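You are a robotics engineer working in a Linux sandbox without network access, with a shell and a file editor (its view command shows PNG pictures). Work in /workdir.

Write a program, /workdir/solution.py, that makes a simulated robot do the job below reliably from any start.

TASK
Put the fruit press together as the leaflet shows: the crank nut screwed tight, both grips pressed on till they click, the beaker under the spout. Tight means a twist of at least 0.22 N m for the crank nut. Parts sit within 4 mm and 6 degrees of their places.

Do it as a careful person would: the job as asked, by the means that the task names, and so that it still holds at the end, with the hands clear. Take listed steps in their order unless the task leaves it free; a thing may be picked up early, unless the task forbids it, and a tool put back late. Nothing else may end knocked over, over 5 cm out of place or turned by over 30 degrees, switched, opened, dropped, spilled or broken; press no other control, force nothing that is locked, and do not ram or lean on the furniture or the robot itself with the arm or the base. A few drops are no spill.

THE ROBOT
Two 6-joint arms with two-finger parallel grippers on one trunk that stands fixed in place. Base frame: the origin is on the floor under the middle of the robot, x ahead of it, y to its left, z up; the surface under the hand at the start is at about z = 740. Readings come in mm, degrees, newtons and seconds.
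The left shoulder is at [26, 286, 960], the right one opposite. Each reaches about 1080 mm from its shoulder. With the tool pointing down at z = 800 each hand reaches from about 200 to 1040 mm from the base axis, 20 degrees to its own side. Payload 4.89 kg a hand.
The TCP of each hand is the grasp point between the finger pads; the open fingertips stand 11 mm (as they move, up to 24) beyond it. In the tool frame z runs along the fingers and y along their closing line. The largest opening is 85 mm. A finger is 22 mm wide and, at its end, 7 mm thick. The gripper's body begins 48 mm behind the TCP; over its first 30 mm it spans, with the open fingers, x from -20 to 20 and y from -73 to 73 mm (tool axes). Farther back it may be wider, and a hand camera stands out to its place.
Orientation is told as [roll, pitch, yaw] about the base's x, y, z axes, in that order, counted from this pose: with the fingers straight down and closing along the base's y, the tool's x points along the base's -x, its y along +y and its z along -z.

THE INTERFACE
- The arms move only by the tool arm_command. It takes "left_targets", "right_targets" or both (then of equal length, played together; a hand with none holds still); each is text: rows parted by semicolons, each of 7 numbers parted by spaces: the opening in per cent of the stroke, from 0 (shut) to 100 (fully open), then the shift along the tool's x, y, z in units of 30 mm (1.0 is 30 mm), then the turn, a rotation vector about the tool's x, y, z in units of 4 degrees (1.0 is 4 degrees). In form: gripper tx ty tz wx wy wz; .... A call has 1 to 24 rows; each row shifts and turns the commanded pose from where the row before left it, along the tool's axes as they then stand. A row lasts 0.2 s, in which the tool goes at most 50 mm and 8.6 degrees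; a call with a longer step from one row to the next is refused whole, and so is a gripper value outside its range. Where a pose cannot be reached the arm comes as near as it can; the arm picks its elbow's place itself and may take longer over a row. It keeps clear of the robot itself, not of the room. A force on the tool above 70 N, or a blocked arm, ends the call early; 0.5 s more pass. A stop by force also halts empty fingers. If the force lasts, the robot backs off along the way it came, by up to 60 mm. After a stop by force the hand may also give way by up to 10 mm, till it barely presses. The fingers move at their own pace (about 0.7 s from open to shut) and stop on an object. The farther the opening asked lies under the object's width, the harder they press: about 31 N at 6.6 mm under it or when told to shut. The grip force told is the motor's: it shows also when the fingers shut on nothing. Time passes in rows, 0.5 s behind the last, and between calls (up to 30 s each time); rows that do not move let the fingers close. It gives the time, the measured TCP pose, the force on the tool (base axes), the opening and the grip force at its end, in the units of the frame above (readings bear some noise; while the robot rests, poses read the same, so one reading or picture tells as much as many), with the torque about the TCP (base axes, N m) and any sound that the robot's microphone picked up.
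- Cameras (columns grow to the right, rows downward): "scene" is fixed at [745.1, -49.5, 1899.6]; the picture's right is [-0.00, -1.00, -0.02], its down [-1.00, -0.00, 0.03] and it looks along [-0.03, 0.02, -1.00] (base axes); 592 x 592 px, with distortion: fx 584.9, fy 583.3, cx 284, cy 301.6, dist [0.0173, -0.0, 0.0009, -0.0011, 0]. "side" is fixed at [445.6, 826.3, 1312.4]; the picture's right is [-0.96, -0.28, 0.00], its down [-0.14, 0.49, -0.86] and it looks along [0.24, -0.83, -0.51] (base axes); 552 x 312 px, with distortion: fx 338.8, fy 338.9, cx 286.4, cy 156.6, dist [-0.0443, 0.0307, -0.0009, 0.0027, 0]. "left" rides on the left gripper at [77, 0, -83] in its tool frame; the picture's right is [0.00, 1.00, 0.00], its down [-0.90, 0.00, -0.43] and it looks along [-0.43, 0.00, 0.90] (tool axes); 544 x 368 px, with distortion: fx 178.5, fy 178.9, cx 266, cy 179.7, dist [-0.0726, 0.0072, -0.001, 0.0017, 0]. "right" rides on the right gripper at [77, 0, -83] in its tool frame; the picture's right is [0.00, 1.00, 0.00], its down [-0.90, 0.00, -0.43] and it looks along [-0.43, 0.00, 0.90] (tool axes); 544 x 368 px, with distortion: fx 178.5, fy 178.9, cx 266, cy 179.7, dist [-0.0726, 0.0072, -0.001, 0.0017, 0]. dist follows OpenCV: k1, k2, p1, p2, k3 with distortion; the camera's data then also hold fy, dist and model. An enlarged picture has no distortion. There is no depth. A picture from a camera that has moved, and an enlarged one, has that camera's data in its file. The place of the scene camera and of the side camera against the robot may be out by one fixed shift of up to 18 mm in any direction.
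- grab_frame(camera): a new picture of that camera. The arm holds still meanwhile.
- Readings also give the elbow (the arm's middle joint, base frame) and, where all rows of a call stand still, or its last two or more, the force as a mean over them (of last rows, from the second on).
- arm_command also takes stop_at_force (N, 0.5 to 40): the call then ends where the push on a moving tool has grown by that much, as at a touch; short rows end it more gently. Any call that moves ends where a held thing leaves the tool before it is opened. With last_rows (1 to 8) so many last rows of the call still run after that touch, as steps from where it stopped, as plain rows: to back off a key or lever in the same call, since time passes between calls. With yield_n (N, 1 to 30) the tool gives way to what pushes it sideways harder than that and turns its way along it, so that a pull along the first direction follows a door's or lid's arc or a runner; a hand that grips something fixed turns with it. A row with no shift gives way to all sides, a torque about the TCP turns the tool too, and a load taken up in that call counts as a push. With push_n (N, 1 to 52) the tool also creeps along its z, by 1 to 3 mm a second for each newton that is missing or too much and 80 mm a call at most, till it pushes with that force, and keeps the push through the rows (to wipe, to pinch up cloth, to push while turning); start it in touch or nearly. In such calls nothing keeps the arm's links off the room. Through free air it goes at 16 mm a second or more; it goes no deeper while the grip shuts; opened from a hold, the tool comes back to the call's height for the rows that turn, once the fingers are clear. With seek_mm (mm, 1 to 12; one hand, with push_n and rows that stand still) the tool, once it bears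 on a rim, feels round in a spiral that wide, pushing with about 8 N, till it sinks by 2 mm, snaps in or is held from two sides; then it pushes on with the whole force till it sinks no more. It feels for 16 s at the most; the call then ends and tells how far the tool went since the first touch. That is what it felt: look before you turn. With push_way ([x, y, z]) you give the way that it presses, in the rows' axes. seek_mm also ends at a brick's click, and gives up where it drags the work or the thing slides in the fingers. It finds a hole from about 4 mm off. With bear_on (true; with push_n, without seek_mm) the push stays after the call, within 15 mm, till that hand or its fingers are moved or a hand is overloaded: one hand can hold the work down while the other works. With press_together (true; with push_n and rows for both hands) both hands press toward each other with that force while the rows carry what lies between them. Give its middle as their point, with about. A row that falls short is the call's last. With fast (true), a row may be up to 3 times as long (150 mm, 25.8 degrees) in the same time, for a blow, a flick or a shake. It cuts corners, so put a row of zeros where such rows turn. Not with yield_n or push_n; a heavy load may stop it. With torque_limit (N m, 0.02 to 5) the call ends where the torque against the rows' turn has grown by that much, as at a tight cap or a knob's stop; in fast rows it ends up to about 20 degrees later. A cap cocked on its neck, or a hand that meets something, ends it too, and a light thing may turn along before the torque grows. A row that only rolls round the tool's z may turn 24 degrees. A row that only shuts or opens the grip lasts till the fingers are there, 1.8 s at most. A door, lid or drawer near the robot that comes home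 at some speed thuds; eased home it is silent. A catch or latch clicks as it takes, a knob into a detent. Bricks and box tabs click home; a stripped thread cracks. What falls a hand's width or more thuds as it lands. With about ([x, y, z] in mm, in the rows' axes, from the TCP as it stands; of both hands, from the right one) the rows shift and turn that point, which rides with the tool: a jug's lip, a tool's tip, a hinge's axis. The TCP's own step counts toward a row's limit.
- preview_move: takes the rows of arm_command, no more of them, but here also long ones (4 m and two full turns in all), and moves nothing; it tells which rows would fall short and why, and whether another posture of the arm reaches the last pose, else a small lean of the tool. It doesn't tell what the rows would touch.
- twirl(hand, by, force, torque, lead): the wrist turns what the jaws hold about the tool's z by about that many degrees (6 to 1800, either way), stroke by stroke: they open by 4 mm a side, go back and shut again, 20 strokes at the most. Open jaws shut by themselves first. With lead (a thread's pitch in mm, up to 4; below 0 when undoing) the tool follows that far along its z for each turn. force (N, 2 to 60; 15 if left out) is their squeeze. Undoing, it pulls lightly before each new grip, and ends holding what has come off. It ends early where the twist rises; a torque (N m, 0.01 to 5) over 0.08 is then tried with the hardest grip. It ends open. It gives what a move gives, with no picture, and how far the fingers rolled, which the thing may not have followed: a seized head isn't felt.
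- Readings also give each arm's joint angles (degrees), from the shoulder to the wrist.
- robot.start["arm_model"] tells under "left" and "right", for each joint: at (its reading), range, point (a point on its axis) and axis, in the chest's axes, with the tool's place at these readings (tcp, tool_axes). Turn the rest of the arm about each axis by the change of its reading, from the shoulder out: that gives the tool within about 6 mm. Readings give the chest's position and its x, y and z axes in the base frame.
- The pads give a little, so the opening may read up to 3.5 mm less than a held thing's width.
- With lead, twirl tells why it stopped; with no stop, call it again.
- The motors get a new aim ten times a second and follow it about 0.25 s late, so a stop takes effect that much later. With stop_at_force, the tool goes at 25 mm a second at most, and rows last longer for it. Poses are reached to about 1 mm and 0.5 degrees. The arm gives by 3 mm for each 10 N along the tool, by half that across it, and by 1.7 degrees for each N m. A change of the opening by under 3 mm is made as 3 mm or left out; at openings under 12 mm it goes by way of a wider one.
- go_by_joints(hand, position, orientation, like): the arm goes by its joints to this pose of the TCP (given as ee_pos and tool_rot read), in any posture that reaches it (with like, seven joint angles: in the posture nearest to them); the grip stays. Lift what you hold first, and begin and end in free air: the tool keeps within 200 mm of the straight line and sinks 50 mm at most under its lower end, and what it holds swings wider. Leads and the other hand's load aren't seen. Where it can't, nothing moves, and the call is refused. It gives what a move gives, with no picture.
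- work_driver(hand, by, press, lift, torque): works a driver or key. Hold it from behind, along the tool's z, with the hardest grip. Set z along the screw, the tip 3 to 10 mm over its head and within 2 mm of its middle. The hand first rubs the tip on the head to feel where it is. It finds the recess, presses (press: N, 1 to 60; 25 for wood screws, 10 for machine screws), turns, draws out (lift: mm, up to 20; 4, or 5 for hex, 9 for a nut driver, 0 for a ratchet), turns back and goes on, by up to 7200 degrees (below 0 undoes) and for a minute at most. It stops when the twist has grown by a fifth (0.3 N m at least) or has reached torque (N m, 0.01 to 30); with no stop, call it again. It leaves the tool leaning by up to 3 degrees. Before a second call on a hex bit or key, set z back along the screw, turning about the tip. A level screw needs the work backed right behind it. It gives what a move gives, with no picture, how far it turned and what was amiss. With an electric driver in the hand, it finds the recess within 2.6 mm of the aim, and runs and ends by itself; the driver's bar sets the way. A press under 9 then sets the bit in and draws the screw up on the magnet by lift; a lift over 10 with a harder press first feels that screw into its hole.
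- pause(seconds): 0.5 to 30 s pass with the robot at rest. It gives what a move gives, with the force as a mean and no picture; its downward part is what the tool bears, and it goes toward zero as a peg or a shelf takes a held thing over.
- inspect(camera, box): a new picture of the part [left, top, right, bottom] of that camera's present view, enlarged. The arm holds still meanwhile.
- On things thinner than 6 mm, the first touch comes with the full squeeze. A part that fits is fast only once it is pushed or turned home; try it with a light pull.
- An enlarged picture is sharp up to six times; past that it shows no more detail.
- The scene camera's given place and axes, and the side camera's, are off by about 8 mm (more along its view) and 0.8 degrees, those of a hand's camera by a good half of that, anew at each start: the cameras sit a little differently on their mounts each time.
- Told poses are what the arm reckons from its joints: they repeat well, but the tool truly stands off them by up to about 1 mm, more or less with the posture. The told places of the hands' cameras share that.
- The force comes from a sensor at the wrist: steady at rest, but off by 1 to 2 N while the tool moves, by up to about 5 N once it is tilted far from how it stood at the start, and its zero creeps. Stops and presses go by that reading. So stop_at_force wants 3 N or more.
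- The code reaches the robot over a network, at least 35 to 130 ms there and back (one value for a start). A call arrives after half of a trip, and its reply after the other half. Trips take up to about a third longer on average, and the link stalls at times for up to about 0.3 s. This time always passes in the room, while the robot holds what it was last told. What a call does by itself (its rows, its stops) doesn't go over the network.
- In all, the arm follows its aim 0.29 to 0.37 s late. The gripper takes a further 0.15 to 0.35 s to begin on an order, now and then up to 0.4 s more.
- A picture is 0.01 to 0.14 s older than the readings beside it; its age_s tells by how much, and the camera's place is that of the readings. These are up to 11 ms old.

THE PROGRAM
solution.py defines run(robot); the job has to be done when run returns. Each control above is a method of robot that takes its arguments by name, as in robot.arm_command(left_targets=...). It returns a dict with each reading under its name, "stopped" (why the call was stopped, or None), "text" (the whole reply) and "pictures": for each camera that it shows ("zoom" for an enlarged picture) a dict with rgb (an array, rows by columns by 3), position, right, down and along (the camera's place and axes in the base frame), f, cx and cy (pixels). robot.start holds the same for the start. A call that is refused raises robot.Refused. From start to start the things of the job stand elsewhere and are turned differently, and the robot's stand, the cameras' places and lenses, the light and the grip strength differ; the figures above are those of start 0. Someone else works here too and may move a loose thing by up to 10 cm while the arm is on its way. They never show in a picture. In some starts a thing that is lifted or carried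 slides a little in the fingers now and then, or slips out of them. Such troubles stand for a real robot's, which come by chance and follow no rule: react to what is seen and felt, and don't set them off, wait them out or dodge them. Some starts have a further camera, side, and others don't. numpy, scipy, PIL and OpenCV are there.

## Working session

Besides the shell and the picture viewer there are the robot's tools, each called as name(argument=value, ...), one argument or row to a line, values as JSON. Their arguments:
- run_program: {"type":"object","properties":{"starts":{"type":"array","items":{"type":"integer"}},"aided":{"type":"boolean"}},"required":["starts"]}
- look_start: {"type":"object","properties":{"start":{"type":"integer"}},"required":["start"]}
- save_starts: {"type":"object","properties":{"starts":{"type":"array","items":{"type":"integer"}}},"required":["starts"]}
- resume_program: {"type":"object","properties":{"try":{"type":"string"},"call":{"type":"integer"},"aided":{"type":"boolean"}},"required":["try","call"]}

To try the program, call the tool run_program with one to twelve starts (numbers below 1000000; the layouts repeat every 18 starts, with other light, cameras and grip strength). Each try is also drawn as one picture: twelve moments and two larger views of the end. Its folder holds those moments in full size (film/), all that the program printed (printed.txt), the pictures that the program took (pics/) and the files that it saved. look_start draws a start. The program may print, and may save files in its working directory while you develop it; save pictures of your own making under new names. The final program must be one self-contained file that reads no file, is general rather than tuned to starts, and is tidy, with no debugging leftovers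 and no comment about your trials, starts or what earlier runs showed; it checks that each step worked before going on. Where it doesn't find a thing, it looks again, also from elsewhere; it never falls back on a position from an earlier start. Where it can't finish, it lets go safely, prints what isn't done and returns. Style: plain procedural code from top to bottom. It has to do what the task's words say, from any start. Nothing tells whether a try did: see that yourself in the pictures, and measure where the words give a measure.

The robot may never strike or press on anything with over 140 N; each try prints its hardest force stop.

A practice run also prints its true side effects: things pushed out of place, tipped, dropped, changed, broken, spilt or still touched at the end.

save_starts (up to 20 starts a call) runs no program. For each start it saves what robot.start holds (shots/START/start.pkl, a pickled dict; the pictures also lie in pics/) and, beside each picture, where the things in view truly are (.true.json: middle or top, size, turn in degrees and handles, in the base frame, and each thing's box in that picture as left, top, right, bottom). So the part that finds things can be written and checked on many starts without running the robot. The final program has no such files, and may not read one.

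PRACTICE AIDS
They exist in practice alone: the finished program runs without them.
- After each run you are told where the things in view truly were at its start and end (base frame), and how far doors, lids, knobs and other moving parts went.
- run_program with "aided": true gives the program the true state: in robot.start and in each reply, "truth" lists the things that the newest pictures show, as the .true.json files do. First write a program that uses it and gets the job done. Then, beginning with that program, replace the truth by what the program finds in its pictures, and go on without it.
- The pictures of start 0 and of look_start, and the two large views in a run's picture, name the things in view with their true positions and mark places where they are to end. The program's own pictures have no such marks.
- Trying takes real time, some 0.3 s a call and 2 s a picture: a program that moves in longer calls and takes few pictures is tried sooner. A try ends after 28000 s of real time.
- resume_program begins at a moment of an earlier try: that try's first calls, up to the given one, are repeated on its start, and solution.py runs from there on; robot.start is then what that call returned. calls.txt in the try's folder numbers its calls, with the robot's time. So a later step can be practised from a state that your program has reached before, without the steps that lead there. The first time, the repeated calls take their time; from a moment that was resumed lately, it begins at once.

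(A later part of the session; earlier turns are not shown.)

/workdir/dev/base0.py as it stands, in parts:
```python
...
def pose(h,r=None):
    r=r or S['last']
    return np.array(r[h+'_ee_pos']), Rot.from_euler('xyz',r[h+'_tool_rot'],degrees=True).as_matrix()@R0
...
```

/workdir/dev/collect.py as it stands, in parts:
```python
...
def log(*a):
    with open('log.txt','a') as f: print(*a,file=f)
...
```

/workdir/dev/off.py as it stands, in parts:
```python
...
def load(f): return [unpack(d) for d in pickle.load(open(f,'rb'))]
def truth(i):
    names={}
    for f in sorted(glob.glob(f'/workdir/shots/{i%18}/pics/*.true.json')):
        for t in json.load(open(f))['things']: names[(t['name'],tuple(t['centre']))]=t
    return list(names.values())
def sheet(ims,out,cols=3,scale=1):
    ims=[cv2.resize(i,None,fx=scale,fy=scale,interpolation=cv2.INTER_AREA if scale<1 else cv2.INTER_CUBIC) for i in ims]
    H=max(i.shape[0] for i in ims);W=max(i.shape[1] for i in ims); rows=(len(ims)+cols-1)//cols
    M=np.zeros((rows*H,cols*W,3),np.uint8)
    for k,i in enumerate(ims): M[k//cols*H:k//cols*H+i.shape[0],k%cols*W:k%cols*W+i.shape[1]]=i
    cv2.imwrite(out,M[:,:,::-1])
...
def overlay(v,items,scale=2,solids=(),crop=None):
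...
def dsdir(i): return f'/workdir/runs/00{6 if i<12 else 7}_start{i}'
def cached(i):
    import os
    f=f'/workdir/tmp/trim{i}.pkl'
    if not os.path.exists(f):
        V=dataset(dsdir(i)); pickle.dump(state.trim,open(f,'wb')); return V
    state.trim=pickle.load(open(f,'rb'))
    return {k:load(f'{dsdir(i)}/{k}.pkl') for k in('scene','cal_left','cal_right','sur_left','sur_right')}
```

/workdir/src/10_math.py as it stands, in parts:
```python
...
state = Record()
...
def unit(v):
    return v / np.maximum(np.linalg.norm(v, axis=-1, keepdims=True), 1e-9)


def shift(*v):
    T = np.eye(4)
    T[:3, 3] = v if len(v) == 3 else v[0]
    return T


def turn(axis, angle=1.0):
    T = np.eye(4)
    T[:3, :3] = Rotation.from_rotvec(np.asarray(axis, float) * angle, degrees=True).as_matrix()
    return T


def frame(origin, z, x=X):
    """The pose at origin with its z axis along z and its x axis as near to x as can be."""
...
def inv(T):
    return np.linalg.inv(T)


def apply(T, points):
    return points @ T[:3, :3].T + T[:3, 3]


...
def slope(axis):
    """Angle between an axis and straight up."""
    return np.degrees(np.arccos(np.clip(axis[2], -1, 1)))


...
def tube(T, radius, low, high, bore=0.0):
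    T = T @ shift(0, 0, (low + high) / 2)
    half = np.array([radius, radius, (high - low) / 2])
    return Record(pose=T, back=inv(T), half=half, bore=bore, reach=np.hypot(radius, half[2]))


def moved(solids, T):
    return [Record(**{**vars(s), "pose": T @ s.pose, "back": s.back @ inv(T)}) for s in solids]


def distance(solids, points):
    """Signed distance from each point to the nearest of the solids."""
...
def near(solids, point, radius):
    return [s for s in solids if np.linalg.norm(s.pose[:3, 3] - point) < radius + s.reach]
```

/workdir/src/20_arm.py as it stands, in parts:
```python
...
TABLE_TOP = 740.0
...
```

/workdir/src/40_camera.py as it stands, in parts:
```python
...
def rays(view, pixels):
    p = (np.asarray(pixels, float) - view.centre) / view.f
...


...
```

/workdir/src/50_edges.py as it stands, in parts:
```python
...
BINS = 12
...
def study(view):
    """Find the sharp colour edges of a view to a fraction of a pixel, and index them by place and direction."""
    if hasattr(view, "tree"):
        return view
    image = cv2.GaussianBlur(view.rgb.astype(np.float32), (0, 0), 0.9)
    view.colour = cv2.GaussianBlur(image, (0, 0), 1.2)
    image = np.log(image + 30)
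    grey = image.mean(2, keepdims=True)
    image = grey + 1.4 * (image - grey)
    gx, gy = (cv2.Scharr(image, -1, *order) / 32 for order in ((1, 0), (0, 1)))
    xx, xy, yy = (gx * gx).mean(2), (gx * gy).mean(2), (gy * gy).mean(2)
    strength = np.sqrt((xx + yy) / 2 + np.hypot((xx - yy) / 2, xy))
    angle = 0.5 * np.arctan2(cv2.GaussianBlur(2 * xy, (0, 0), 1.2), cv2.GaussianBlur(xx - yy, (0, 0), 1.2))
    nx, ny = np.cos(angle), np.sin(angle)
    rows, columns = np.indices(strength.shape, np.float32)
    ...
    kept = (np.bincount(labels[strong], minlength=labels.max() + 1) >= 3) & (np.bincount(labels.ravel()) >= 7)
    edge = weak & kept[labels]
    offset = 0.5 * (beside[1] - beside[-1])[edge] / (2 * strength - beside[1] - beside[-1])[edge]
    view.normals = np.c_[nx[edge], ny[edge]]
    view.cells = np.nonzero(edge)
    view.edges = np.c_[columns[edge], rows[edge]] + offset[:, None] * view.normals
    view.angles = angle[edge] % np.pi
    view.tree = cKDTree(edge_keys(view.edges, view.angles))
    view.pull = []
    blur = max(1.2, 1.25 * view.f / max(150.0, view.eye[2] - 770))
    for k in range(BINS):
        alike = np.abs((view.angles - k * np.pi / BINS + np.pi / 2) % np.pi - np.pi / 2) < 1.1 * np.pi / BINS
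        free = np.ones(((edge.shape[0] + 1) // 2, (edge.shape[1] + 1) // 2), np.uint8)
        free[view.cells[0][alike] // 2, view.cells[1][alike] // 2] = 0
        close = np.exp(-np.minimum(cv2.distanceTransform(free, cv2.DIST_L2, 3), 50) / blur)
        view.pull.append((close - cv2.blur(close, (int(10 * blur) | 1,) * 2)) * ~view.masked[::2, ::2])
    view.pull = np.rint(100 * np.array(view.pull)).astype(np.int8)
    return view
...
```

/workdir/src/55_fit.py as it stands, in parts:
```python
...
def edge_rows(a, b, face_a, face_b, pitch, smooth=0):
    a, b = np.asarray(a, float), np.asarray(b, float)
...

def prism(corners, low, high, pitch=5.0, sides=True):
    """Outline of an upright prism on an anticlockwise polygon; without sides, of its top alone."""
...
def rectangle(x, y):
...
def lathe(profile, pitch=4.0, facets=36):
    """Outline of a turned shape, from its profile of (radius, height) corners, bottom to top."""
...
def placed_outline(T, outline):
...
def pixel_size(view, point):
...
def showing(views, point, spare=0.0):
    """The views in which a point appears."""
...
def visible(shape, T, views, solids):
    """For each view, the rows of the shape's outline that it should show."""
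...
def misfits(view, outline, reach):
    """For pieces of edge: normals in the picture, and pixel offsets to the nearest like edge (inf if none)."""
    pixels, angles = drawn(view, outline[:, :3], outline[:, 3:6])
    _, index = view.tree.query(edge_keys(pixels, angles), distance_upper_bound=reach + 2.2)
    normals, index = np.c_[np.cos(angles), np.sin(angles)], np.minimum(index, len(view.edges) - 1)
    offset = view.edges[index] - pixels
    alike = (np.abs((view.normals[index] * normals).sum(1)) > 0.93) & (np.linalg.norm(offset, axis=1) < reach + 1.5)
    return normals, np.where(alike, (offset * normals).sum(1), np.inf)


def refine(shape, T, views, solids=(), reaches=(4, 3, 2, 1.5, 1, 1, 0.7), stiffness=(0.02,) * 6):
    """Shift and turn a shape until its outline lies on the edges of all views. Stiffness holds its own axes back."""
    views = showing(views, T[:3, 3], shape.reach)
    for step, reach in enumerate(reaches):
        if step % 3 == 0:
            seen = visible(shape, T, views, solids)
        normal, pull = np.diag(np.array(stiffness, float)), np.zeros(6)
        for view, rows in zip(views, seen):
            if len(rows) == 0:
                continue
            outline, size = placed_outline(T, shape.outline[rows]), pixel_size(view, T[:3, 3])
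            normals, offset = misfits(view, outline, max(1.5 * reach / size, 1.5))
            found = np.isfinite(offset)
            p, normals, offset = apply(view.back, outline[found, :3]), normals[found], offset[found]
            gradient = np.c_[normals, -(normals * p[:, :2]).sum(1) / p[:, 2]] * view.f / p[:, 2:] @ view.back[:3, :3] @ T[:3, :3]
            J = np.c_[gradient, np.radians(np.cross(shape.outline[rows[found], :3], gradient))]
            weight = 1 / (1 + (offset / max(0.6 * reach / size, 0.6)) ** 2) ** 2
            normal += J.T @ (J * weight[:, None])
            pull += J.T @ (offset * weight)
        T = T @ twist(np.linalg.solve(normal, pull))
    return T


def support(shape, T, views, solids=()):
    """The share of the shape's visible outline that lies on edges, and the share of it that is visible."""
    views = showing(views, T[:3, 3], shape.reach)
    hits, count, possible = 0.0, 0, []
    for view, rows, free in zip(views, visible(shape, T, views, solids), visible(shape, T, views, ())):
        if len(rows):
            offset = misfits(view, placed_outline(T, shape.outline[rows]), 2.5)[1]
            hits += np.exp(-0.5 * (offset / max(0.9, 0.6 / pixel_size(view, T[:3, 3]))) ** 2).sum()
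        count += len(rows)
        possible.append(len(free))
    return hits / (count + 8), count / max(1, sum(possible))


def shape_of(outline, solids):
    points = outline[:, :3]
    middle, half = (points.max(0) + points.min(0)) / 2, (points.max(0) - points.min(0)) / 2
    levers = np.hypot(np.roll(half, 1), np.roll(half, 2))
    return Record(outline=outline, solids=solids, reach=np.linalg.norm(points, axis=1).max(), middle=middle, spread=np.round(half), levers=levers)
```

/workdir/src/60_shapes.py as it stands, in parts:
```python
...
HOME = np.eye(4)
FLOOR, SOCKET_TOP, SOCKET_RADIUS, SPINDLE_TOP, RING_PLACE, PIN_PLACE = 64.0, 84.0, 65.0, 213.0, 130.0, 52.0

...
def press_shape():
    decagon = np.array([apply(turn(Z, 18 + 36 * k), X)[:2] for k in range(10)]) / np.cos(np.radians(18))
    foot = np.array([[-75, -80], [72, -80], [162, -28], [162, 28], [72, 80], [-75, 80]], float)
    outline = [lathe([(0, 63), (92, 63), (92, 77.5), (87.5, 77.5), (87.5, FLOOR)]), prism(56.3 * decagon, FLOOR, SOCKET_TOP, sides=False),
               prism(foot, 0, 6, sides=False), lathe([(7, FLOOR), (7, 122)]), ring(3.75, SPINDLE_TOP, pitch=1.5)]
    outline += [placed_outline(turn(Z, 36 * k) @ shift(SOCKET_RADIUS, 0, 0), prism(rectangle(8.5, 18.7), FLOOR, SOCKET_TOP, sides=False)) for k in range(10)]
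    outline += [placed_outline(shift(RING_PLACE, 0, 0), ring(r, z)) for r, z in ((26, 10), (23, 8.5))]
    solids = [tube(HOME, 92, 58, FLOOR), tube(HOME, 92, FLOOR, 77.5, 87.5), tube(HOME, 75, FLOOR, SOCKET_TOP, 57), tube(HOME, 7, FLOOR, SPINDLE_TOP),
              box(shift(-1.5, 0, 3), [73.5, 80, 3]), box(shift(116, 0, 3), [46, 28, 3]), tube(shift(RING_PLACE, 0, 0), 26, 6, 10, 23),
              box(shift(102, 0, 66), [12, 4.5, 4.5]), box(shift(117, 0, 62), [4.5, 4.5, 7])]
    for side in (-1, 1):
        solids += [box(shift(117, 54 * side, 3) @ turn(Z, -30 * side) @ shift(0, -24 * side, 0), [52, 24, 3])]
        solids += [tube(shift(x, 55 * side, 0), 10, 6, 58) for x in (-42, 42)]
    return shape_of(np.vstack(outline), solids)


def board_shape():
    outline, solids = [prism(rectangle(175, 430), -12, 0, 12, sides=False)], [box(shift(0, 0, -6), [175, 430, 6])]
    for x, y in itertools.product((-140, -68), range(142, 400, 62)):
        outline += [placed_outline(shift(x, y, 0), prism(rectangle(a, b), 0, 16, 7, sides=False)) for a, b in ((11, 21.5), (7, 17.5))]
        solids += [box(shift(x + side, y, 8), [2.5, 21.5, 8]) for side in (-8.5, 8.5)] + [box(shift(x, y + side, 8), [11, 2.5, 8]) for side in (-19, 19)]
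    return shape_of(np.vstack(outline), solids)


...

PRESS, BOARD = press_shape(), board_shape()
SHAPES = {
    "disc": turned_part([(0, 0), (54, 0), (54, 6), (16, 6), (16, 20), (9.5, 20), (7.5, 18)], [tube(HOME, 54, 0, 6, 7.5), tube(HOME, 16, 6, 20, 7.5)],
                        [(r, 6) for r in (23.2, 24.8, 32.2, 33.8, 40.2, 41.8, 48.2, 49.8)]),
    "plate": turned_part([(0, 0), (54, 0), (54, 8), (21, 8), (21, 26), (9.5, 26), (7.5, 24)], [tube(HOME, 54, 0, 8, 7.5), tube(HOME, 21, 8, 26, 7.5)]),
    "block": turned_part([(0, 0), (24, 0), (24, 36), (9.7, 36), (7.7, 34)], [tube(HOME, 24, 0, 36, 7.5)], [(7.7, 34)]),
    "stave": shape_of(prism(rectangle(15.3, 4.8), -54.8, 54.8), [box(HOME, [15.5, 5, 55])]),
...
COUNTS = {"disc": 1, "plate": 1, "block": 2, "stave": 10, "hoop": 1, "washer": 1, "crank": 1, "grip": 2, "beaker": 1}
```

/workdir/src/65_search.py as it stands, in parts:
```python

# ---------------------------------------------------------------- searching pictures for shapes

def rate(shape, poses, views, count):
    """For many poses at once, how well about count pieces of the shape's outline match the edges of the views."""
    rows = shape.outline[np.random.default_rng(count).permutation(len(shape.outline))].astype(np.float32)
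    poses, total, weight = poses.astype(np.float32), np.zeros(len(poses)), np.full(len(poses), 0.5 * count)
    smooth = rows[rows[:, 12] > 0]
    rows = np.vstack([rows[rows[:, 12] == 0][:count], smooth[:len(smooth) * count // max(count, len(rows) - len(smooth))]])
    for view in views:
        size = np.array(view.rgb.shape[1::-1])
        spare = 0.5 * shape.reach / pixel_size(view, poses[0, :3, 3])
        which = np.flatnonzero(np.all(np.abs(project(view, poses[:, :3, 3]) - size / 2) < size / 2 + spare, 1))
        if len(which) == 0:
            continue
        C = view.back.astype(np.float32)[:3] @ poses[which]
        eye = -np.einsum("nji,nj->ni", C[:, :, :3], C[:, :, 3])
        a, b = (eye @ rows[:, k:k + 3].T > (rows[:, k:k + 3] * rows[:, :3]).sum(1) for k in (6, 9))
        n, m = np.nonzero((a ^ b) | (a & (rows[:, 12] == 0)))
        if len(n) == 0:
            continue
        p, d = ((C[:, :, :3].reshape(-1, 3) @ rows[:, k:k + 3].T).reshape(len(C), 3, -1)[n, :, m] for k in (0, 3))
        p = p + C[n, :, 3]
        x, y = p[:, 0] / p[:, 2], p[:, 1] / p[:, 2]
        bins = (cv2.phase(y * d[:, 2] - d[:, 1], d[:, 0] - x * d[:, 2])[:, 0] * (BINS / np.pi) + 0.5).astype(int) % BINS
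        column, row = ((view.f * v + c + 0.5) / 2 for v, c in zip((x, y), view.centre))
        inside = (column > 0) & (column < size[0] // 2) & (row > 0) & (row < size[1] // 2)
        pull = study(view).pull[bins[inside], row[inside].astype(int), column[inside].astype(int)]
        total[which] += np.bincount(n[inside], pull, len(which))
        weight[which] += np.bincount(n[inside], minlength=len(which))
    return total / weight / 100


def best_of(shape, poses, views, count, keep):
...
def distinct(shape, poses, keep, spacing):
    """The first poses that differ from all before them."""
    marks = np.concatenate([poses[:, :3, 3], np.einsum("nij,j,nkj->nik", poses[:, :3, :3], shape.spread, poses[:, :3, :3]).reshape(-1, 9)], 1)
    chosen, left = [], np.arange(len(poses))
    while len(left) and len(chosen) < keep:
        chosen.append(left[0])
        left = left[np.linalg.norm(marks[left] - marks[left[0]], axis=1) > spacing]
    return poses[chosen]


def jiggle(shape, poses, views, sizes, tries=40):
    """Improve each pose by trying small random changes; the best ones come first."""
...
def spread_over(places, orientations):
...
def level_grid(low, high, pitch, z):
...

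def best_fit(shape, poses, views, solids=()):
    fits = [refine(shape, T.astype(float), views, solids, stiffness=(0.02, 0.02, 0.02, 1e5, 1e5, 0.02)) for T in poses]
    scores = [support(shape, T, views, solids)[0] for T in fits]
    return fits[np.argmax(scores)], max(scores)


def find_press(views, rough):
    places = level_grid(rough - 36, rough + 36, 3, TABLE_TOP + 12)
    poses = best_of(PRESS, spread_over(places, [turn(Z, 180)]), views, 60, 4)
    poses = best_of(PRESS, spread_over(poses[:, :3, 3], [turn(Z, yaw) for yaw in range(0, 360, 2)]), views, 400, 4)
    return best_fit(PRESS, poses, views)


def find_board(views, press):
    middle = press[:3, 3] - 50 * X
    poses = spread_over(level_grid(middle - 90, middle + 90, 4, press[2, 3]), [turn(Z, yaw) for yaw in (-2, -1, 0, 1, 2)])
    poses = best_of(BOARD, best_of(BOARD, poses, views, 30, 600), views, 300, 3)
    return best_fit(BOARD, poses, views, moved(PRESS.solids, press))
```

```bash
cd /workdir; python3 - <<'E'
p='/workdir/src/60_shapes.py'; s=open(p).read()
s=s.replace("= 64.0, 84.0, 65.0, 213.0, 130.0, 52.0","= 66.0, 84.0, 65.0, 213.0, 130.0, 52.0")
s=s.replace("lathe([(0, 63), (92, 63), (92, 77.5), (87.5, 77.5), (87.5, FLOOR)]), prism(56.3 * decagon, FLOOR, SOCKET_TOP, sides=False),\n               prism(foot, 0, 6, sides=False)",
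 "lathe([(0, FLOOR), (91.2, FLOOR), (91.2, 78), (86, 78), (86, FLOOR)]), prism(56.5 * decagon, 0, FLOOR, sides=False),\n               prism(foot, 0, 5.5, sides=False)")
s=s.replace("rectangle(8.5, 18.7)","rectangle(8.3, 17.9)").replace("((26, 10), (23, 8.5))","((26, 9.7), (23.2, 9))")
s=s.replace("tube(HOME, 92, 58, FLOOR), tube(HOME, 92, FLOOR, 77.5, 87.5)","tube(HOME, 91.5, 58, FLOOR), tube(HOME, 91.5, FLOOR, 78, 86)")
s=s.replace('''    outline, solids = [prism(rectangle(175, 430)''','''    outline, solids = [prism(rectangle(175, 430)''')
s=s.replace("PRESS, BOARD = press_shape(), board_shape()","PRESS, BOARD = press_shape(), board_shape()\nBOARD_UNDER_PRESS = turn(Z, 180) @ shift(-50, 0, 0)")
open(p,'w').write(s)

p='/workdir/src/55_fit.py'; s=open(p).read()
s=s.replace('''    """For pieces of edge: normals in the picture, and pixel offsets to the nearest like edge (inf if none)."""''','''    """For pieces of edge: normals in the picture, pixel offsets to the nearest like edge (inf if none), and its number."""''')
s=s.replace("np.where(alike, (offset * normals).sum(1), np.inf)","np.where(alike, (offset * normals).sum(1), np.inf), index")
s=s.replace("normals, offset = misfits(","normals, offset, _ = misfits(")
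a=s.index("def support"); b=s.index("def shape_of")
s=s[:a]+'''def support(shape, T, views, solids=(), claim=False):
    """The share of the shape's visible outline that lies on edges which no other thing has claimed."""
    views = showing(views, T[:3, 3], shape.reach)
    hits, count = 0.0, 0.25 * min(len(shape.outline), 120)
    for view, rows in zip(views, visible(shape, T, views, solids)):
        if len(rows):
            _, offset, index = misfits(view, placed_outline(T, shape.outline[rows]), 2.5)
            size = pixel_size(view, T[:3, 3])
            hits += np.exp(-0.5 * (offset / max(0.9, 0.6 / size)) ** 2) @ ~view.claimed[index]
            count += len(rows)
            if claim:
                owned = index[np.abs(offset) < max(1.5, 1 / size)]
                for near_by in view.tree.query_ball_point(view.tree.data[owned], 3.5 / size):
                    view.claimed[near_by] |= in_line(view, near_by)
    return hits / count


'''+s[b:]
s=s.replace('''            if claim:
                owned = index[np.abs(offset) < max(1.5, 1 / size)]
                for near_by in view.tree.query_ball_point(view.tree.data[owned], 3.5 / size):
                    view.claimed[near_by] |= in_line(view, near_by)
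''','''            owned = index[np.abs(offset) < max(1.5, 1 / size)]
            if claim and len(owned):
                gap, owner = cKDTree(view.tree.data[owned]).query(view.tree.data, distance_upper_bound=3.5 / size)
                close = np.flatnonzero(np.isfinite(gap))
                owner = owned[owner[close]]
                view.claimed[close] |= np.abs(((view.edges[close] - view.edges[owner]) * view.normals[owner]).sum(1)) < 1.2
''')
open(p,'w').write(s)

p='/workdir/src/50_edges.py'; s=open(p).read()
s=s.replace("    view.pull = []\n","    view.claimed = np.zeros(len(view.edges), bool)\n    view.pull = []\n")
s=s.replace("    view.colour = cv2.GaussianBlur(image, (0, 0), 1.2)\n","")
open(p,'w').write(s)

p='/workdir/src/65_search.py'; s=open(p).read()
a=s.index("def best_fit")
s=s[:a]+'''def find_press(views, rough):
    places = level_grid(rough - 90, rough + 90, 3, TABLE_TOP + 12)
    poses = best_of(PRESS, spread_over(places, [turn(Z, 180)]), views, 40, 4)
    poses = best_of(PRESS, spread_over(poses[:, :3, 3], [turn(Z, yaw) for yaw in range(0, 360, 2)]), views, 400, 3)
    fits = [refine(PRESS, T.astype(float), views, stiffness=UPRIGHT) for T in poses]
    return max(fits, key=lambda T: support(PRESS, T, views))


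def ground(points):
    """Height of the board, or of the table beside it, under the points."""
    local = apply(inv(state.board), points)
    return state.board[2, 3] - 12.0 * np.any(np.abs(local[..., :2]) > BOARD.solids[0].half[:2], axis=-1)


def resting_poses(kind, places):
    """Ways in which a part may rest at the places: on level ground, or tipped over the board's edge."""
    shape = SHAPES[kind]
    level = [HOME]
    if kind == "crank":
        level = [turn(Z, yaw) for yaw in range(0, 180, 10)]
    if kind == "grip":
        level += [turn(Z, yaw) @ turn(Y, 87) @ shift(0, 0, -19) for yaw in range(0, 360, 18)]
    rim = places[np.ptp(ground(places[:, None] + 0.9 * shape.spread[0] * np.array([X, Y, -X, -Y])), axis=1) > 0]
    tipped = [turn(axis, angle * 12 / shape.spread[0]) for axis in (X, Y, -X, -Y) for angle in (30, 45, 60)] if len(level) == 1 else []
    corners = shape.outline[::len(shape.outline) // 20, :3]
    for spots, orientation in [(places, T) for T in level] + [(rim, T) for T in tipped if len(rim)]:
        points = spots[:, None] + apply(orientation, corners)
        yield spread_over(spots + (ground(points) - points[..., 2]).max(1)[:, None] * Z, [orientation])


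def straight_edges(view):
    """End points of the long straight edges of a view that nothing has claimed."""
    found, least = [], 20 * view.f / (view.eye[2] - 770)
    for k in range(BINS):
        off_angle = (view.angles - k * np.pi / BINS + np.pi / 2) % np.pi - np.pi / 2
        members = np.flatnonzero((np.abs(off_angle) < np.pi / BINS) & ~view.claimed)
        links = cKDTree(view.edges[members]).query_pairs(4.5, output_type="ndarray")
        sideways = ((view.edges[members[links[:, 0]]] - view.edges[members[links[:, 1]]]) * view.normals[members[links[:, 0]]]).sum(1)
        links = links[np.abs(sideways) < 0.8]
        label = sparse.csgraph.connected_components(sparse.coo_matrix((np.ones(len(links)), links.T), shape=(len(members),) * 2), directed=False)[1]
        for group in np.flatnonzero(np.bincount(label) > 0.5 * least):
            own = members[label == group]
            middle = view.edges[own].mean(0)
            _, spread, (along, _) = np.linalg.svd(view.edges[own] - middle, full_matrices=False)
            ends = (view.edges[own] - middle) @ along
            if np.ptp(ends) > least and spread[1] < 0.9 * np.sqrt(len(own)) and abs(np.median(off_angle[own])) < 0.56 * np.pi / BINS:
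                found.append(middle + np.outer([ends.min(), ends.max()], along))
    return np.reshape(found, (-1, 2, 2))


def edges_in_space(views, solids):
    """End points of straight edges that two views agree on and that stand clear of the solids."""
    sights, found = [unit(rays(view, straight_edges(view))) for view in views], [np.zeros((0, 2, 3))]
    planes = [unit(np.cross(d[:, 0], d[:, 1])) for d in sights]
    for i, j in itertools.combinations(range(len(views)), 2):
        ends = []
        for a, b in ((i, j), (j, i)):
            depth = (planes[b] @ (views[b].eye - views[a].eye))[None, :, None] / (np.einsum("aek,bk->abe", sights[a], planes[b]) + 1e-9)
            ends.append(views[a].eye + depth[..., None] * sights[a][:, None])
        ends = np.concatenate([ends[0], ends[1].transpose(1, 0, 2, 3)], 2)[np.abs(planes[i] @ planes[j].T) < 0.98]
        ends = ends[np.all(np.abs(ends[..., 2] - TABLE_TOP - 68) < 70, 1)]
        along = unit(ends[:, 1] - ends[:, 0])
        t = np.einsum("nek,nk->ne", ends - ends[:, :1], along)
        overlap = np.minimum(t[:, 1], t[:, 2:].max(1)) - np.maximum(0, t[:, 2:].min(1))
        good = (np.ptp(t, axis=1) < 122) & (overlap > np.maximum(18, 0.3 * np.ptp(t, axis=1)))
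        found.append((ends[:, :1] + along[:, None] * np.stack([t.min(1), t.max(1)], 1)[:, :, None])[good])
    found = np.vstack(found)
    return found[distance(solids, found.mean(1)) > 3]


def stave_guesses(views, solids, inside):
    """For each clear straight edge in space, the best way for it to be a long edge of a stave."""
    ends = edges_in_space(views, solids)
    ends = ends[inside(ends.mean(1), 40)]
    if len(ends) == 0:
        return np.zeros((0, 4, 4))
    poses, lengths = np.array([frame((a + b) / 2, b - a) for a, b in ends]), np.linalg.norm(ends[:, 1] - ends[:, 0], axis=1)
    order = np.argsort(-rate(ROD, poses, views, 8) * np.sqrt(lengths))[:1500]
    order = order[distinct(ROD, poses[order], 180, 9)]
    rolls = np.array([turn(Z, roll) @ shift(15.3, 4.8 * side, 0) for roll in range(0, 360, 15) for side in (-1, 1)])
    slides = np.array([[shift(0, 0, k * (110 - length) / 4) for k in range(-2, 3)] for length in lengths[order]])
    options = (poses[order, None, None] @ slides[:, :, None] @ rolls).reshape(len(order), -1, 4, 4)
    corners = np.array(list(itertools.product((-15, 15), (-5, 5), (-55, 55), (1,))), float)
    corners = np.einsum("nmij,kj->nmki", options[:, :, :3], corners)
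    possible = (corners[..., 2] - ground(corners)).min(2) > -6
    scores = np.full(possible.shape, -1.0)
    scores[possible] = rate(SHAPES["stave"], options[possible], views, 40)
    return options[np.arange(len(order)), scores.argmax(1)][np.argsort(-scores.max(1))]


def guesses(kind, views, solids, places, inside):
    shape = SHAPES[kind]
    if kind == "stave":
        poses, keep = stave_guesses(views, solids, inside), 36
    else:
        poses, keep = np.vstack([best_of(shape, poses, views, 12, 400) for poses in resting_poses(kind, places)]), 3 + 2 * COUNTS[kind]
        poses = best_of(shape, poses, views, 60, 1000)
    if len(poses):
        poses = jiggle(shape, poses[distinct(shape, poses, 3 * keep, 7)], views, (2.0, 1.2))
        poses = poses[distinct(shape, poses, keep, 6)]
    return [T.astype(float) for T in poses]


def solids_of(parts):
    return [s for part in parts for s in moved(SHAPES[part.kind].solids, part.pose)]


def could_lie(part, solids):
    """Whether a part neither sticks in the solids nor floats above them."""
    points = apply(part.pose, SHAPES[part.kind].skin)
    gaps = np.minimum(distance(near(solids, part.pose[:3, 3], 120), points), points[:, 2] - state.board[2, 3] + 12)
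    return gaps.min() > -3.2 and (points[:, 2] - ground(points)).min() < 34


def find_parts(views, wanted, known, earlier, centre, radius):
    """The wanted numbers of parts of each kind, as far as they show within a radius of a centre."""
    def inside(points, spare=0.0):
        local = apply(inv(state.board), points)
        return (np.linalg.norm((points - centre)[..., :2], axis=-1) < radius + spare) & np.all(np.abs(local[..., :2] + [22, 0]) < [218 + spare, 600], axis=-1)

    for view in views:
        study(view).claimed[:] = False
    solids, found = moved(PRESS.solids, state.press) + moved(BOARD.solids, state.board) + solids_of(known), []
    for shape, T in [(PRESS, state.press), (BOARD, state.board)] + [(SHAPES[part.kind], part.pose) for part in known]:
        support(shape, T, views, solids, claim=True)
    places = level_grid(centre - radius, centre + radius, 4, 0)
    places = places[inside(places)]
    rounds = [[kind for kind in wanted if kind != "stave"], ["stave"], ["stave"]]
    options = [Record(kind=part.kind, pose=part.pose, fresh=True) for part in earlier]
    for kinds in rounds:
        for kind in kinds:
            if sum(part.kind == kind for part in found) < wanted.get(kind, 0):
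                options += [Record(kind=kind, pose=T, fresh=True) for T in guesses(kind, views, solids, places, inside)]
        while True:
            options = [part for part in options if sum(other.kind == part.kind for other in found) < wanted.get(part.kind, 0)]
            for part in options:
                if part.fresh:
                    part.pose = refine(SHAPES[part.kind], part.pose, views, solids)
                    part.score, part.fresh = support(SHAPES[part.kind], part.pose, views, solids), False
            options = [part for part in options if part.score > 0.12 and could_lie(part, solids) and inside(part.pose[:3, 3])]
            best = max(options, key=lambda part: part.score, default=None)
            if best is None or best.score < LEAST_SUPPORT:
                break
            support(SHAPES[best.kind], best.pose, views, solids, claim=True)
            found, solids = found + [best], solids + solids_of([best])
            options = [part for part in options if part is not best and could_lie(part, solids)]
            for part in options:
                if np.linalg.norm(part.pose[:3, 3] - best.pose[:3, 3]) < 130:
                    part.score = support(SHAPES[part.kind], part.pose, views, solids)
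    return found
'''
s=s.replace('''    """The first poses that differ from all before them."""''','''    """Numbers of the first poses that differ from all before them."""''').replace("    return poses[chosen]","    return chosen")
s=s.replace("def rate(shape",'''UPRIGHT = (0.02, 0.02, 0.02, 1e5, 1e5, 0.02)
LEAST_SUPPORT = 0.25
ROD = shape_of(edge_rows(-16 * Z, 16 * Z, X, -X, 4), [])


def rate(shape''').replace("for shapes\n\nUPRIGHT","for shapes\n\nUPRIGHT")
open(p,'w').write(s)

p='/workdir/src/55_fit.py'; s=open(p).read()
s=s.replace('''    return Record(outline=outline, solids=solids, reach=np.linalg.norm(points, axis=1).max(), middle=middle, spread=np.round(half), levers=levers)''',
'''    grid = np.stack(np.meshgrid(*[np.linspace(-h, h, int(min(h, 60) / 2) + 2) for h in half]), -1).reshape(-1, 3) + middle
    skin = np.vstack([points, grid[distance(solids, grid) < 0.1]])
    return Record(outline=outline, solids=solids, reach=np.linalg.norm(points, axis=1).max(), middle=middle, spread=np.round(half), levers=levers, skin=skin)''')
open(p,'w').write(s)
E
cat >> dev/off.py <<'E'
NAMES={'drain disc':'disc','pressing plate':'plate','packing block':'block','thrust washer':'washer','oak stave':'stave','iron hoop':'hoop'}
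def compare(parts,tr):
    tr=[t for t in tr if t['name'] in NAMES]; out=[]; used=set()
    for p in parts:
        c=apply(p.pose,SHAPES[p.kind].middle); m=[(np.linalg.norm(c-t['centre']),k) for k,t in enumerate(tr) if NAMES[t['name']]==p.kind]
        if m:
            d,k=min(m); out.append(f"{p.kind[:2]}{p.score*100:.0f}"+('' if d<2.2 else f'!{d:.0f}@{c.round()}'))
            if d<6: used.add(k)
        else: out.append(f"{p.kind[:2]}{p.score*100:.0f}({slope(p.pose[:3,2]):.0f})")
    return ' '.join(out)+''.join(f" MISS {t['name']}{t['centre']}t{t['tilt']}" for k,t in enumerate(tr) if k not in used)
E
cat > dev/t2.py <<'E'
exec(open('/workdir/dev/off.py').read())
for i in map(int,sys.argv[1:]):
    V=cached(i); vs=sum(V.values(),[]); 
    for v in vs: study(v)
    rough=np.array(re.findall(r'press \[(.*?)\]',open(dsdir(i)+'/log.txt').read())[0].split(),float)
    state.press=find_press(vs,rough); state.board=refine(BOARD,state.press@BOARD_UNDER_PRESS,vs,moved(PRESS.solids,state.press),stiffness=UPRIGHT)
    t=time.time(); parts=find_parts(vs,COUNTS,[],[],state.board[:3,3],700)
    pickle.dump((state.press,state.board,parts),open(f'tmp/pb{i}.pkl','wb'))
    print(i,f'{time.time()-t:.0f}s',(state.press-state.board)[:3,3],len(parts),compare(parts,truth(i)),flush=True)
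E
export OMP_NUM_THREADS=1 OPENBLAS_NUM_THREADS=1; (python3 dev/t2.py 0 > tmp/o1 2>&1 &  python3 dev/t2.py 5 > tmp/o2 2>&1; wait); cat tmp/o1 tmp/o2
```

```text
0 35s [50.06 -0.06 -0.1 ] 20 ho82 pl73 bl68 wa67 bl66 di61 gr61(86) cr60(1) gr54(85) be54(0) st77 st76 st68 st68 st67 st65 st62 st61 st54 st41!212@[790. 565. 809.] MISS oak stave[891.0, 125.0, 757.0]t90
5 37s [-43.09 -26.02  -0.38] 19 pl70 bl67 bl66 wa60!392@[ 800. -236.  753.] di57 gr48(83) gr42(80) be38(2) ho25!647@[ 706. -212.  780.] st69 st69 st66 st66 st64 st63 st61 st60 st60 st55!301@[651. -22. 813.] MISS thrust washer[426.0, -355.0, 755.0]t32 MISS oak stave[387.0, 518.0, 754.0]t93 MISS iron hoop[525.0, 410.0, 761.0]t0
```

```bash
cd /workdir; cat > dev/t3.py <<'E'
exec(open('/workdir/dev/off.py').read())
i=int(sys.argv[1]); V=cached(i); vs=sum(V.values(),[]); state.press,state.board,parts=pickle.load(open(f'tmp/pb{i}.pkl','rb'))
so=moved(PRESS.solids,state.press)+moved(BOARD.solids,state.board)+solids_of(parts)
items=[(SHAPES[p.kind],p.pose,f'{p.kind[:2]}{p.score*100:.0f}') for p in parts]+[(PRESS,state.press),(BOARD,state.board)]
ims=[]
for a in sys.argv[2:]:
    P=np.array(a.split(','),float); r=P[3] if len(P)>3 else 80; P=P[:3]
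    ims+=[overlay(v,items,2,so,crop=(P,r)) for v in showing(vs,P,0)[::-1][:4]]
sheet(ims,'tmp/a.png',4)
E
python3 dev/t3.py 0 790,565,809 891,125,757; python3 -m cProfile -s cumtime dev/t2.py 5 | head -45 | cut -c1-150
```

```text
5 46s [-43.09 -26.02  -0.38] 19 pl70 bl67 bl66 wa60!392@[ 800. -236.  753.] di57 gr48(83) gr42(80) be38(2) ho25!647@[ 706. -212.  780.] st69 st69 st66
         16771083 function calls (16753060 primitive calls) in 51.520 seconds

   Ordered by: cumulative time

   ncalls  tottime  percall  cumtime  percall filename:lineno(function)
    539/1    0.006    0.000   51.529   51.529 {built-in method builtins.exec}
        1    0.004    0.004   51.529   51.529 t2.py:1(<module>)
        1    0.004    0.004   46.106   46.106 65_search.py:191(find_parts)
        9    0.002    0.000   39.088    4.343 65_search.py:167(guesses)
      364   11.290    0.031   29.698    0.082 65_search.py:10(rate)
      127    0.012    0.000   28.030    0.221 65_search.py:40(best_of)
        1    0.075    0.075    8.493    8.493 65_search.py:147(stave_guesses)
    31461    7.984    0.000    8.017    0.000 65_search.py:28(<genexpr>)
   673023    4.982    0.000    4.982    0.000 {method 'reduce' of 'numpy.ufunc' objects}
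        1    1.027    1.027    4.912    4.912 65_search.py:127(edges_in_space)
       84    0.222    0.003    4.649    0.055 55_fit.py:130(refine)
      390    0.054    0.000    4.182    0.011 55_fit.py:109(visible)
     4601    1.554    0.000    3.497    0.001 55_fit.py:62(hidden)
   207358    0.092    0.000    3.389    0.000 fromnumeric.py:51(_wrapfunc)
   174695    0.057    0.000    3.304    0.000 fromnumeric.py:2018(nonzero)
    33715    0.161    0.000    3.240    0.000 10_math.py:38(frame)
   174695    3.150    0.000    3.150    0.000 {method 'nonzero' of 'numpy.ndarray' objects}
    13266    0.673    0.000    2.893    0.000 50_edges.py:20(study)
    51840    1.579    0.000    2.788    0.000 40_camera.py:11(project)
      125    0.574    0.005    2.566    0.021 65_search.py:91(resting_poses)
    73384    0.761    0.000    2.508    0.000 numeric.py:1556(cross)
      138    0.429    0.003    2.462    0.018 55_fit.py:153(support)
    93776    2.093    0.000    2.093    0.000 10_math.py:52(apply)
    26437    0.059    0.000    2.087    0.000 fromnumeric.py:89(_wrapreduction_any_all)
    13090    0.010    0.000    1.972    0.000 einsumfunc.py:1057(einsum)
    13090    1.962    0.000    1.962    0.000 {built-in method numpy._core._multiarray_umath.c_einsum}
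       42    0.883    0.021    1.918    0.046 65_search.py:107(straight_edges)
      645    0.510    0.001    1.806    0.003 65_search.py:85(ground)
   224767    0.424    0.000    1.626    0.000 numeric.py:1482(moveaxis)
        1    0.000    0.000    1.567    1.567 65_search.py:77(find_press)
    31461    1.474    0.000    1.556    0.000 65_search.py:24(<genexpr>)
    25792    0.042    0.000    1.500    0.000 fromnumeric.py:2589(all)
     7357    0.691    0.000    1.375    0.000 55_fit.py:120(misfits)
   350376    0.119    0.000    1.270    0.000 {method 'sum' of 'numpy.ndarray' objects}
   350376    0.073    0.000    1.151    0.000 _methods.py:49(_sum)
       42    0.056    0.001    1.138    0.027 50_edges.py:8(robot_mask)
       73    0.003    0.000    1.123    0.015 __init__.py:1(<module>)
   228261    0.548    0.000    1.035    0.000 _linalg.py:2623(norm)
   449660    0.640    0.000    1.011    0.000 numeric.py:1420(normalize_axis_tuple)
```

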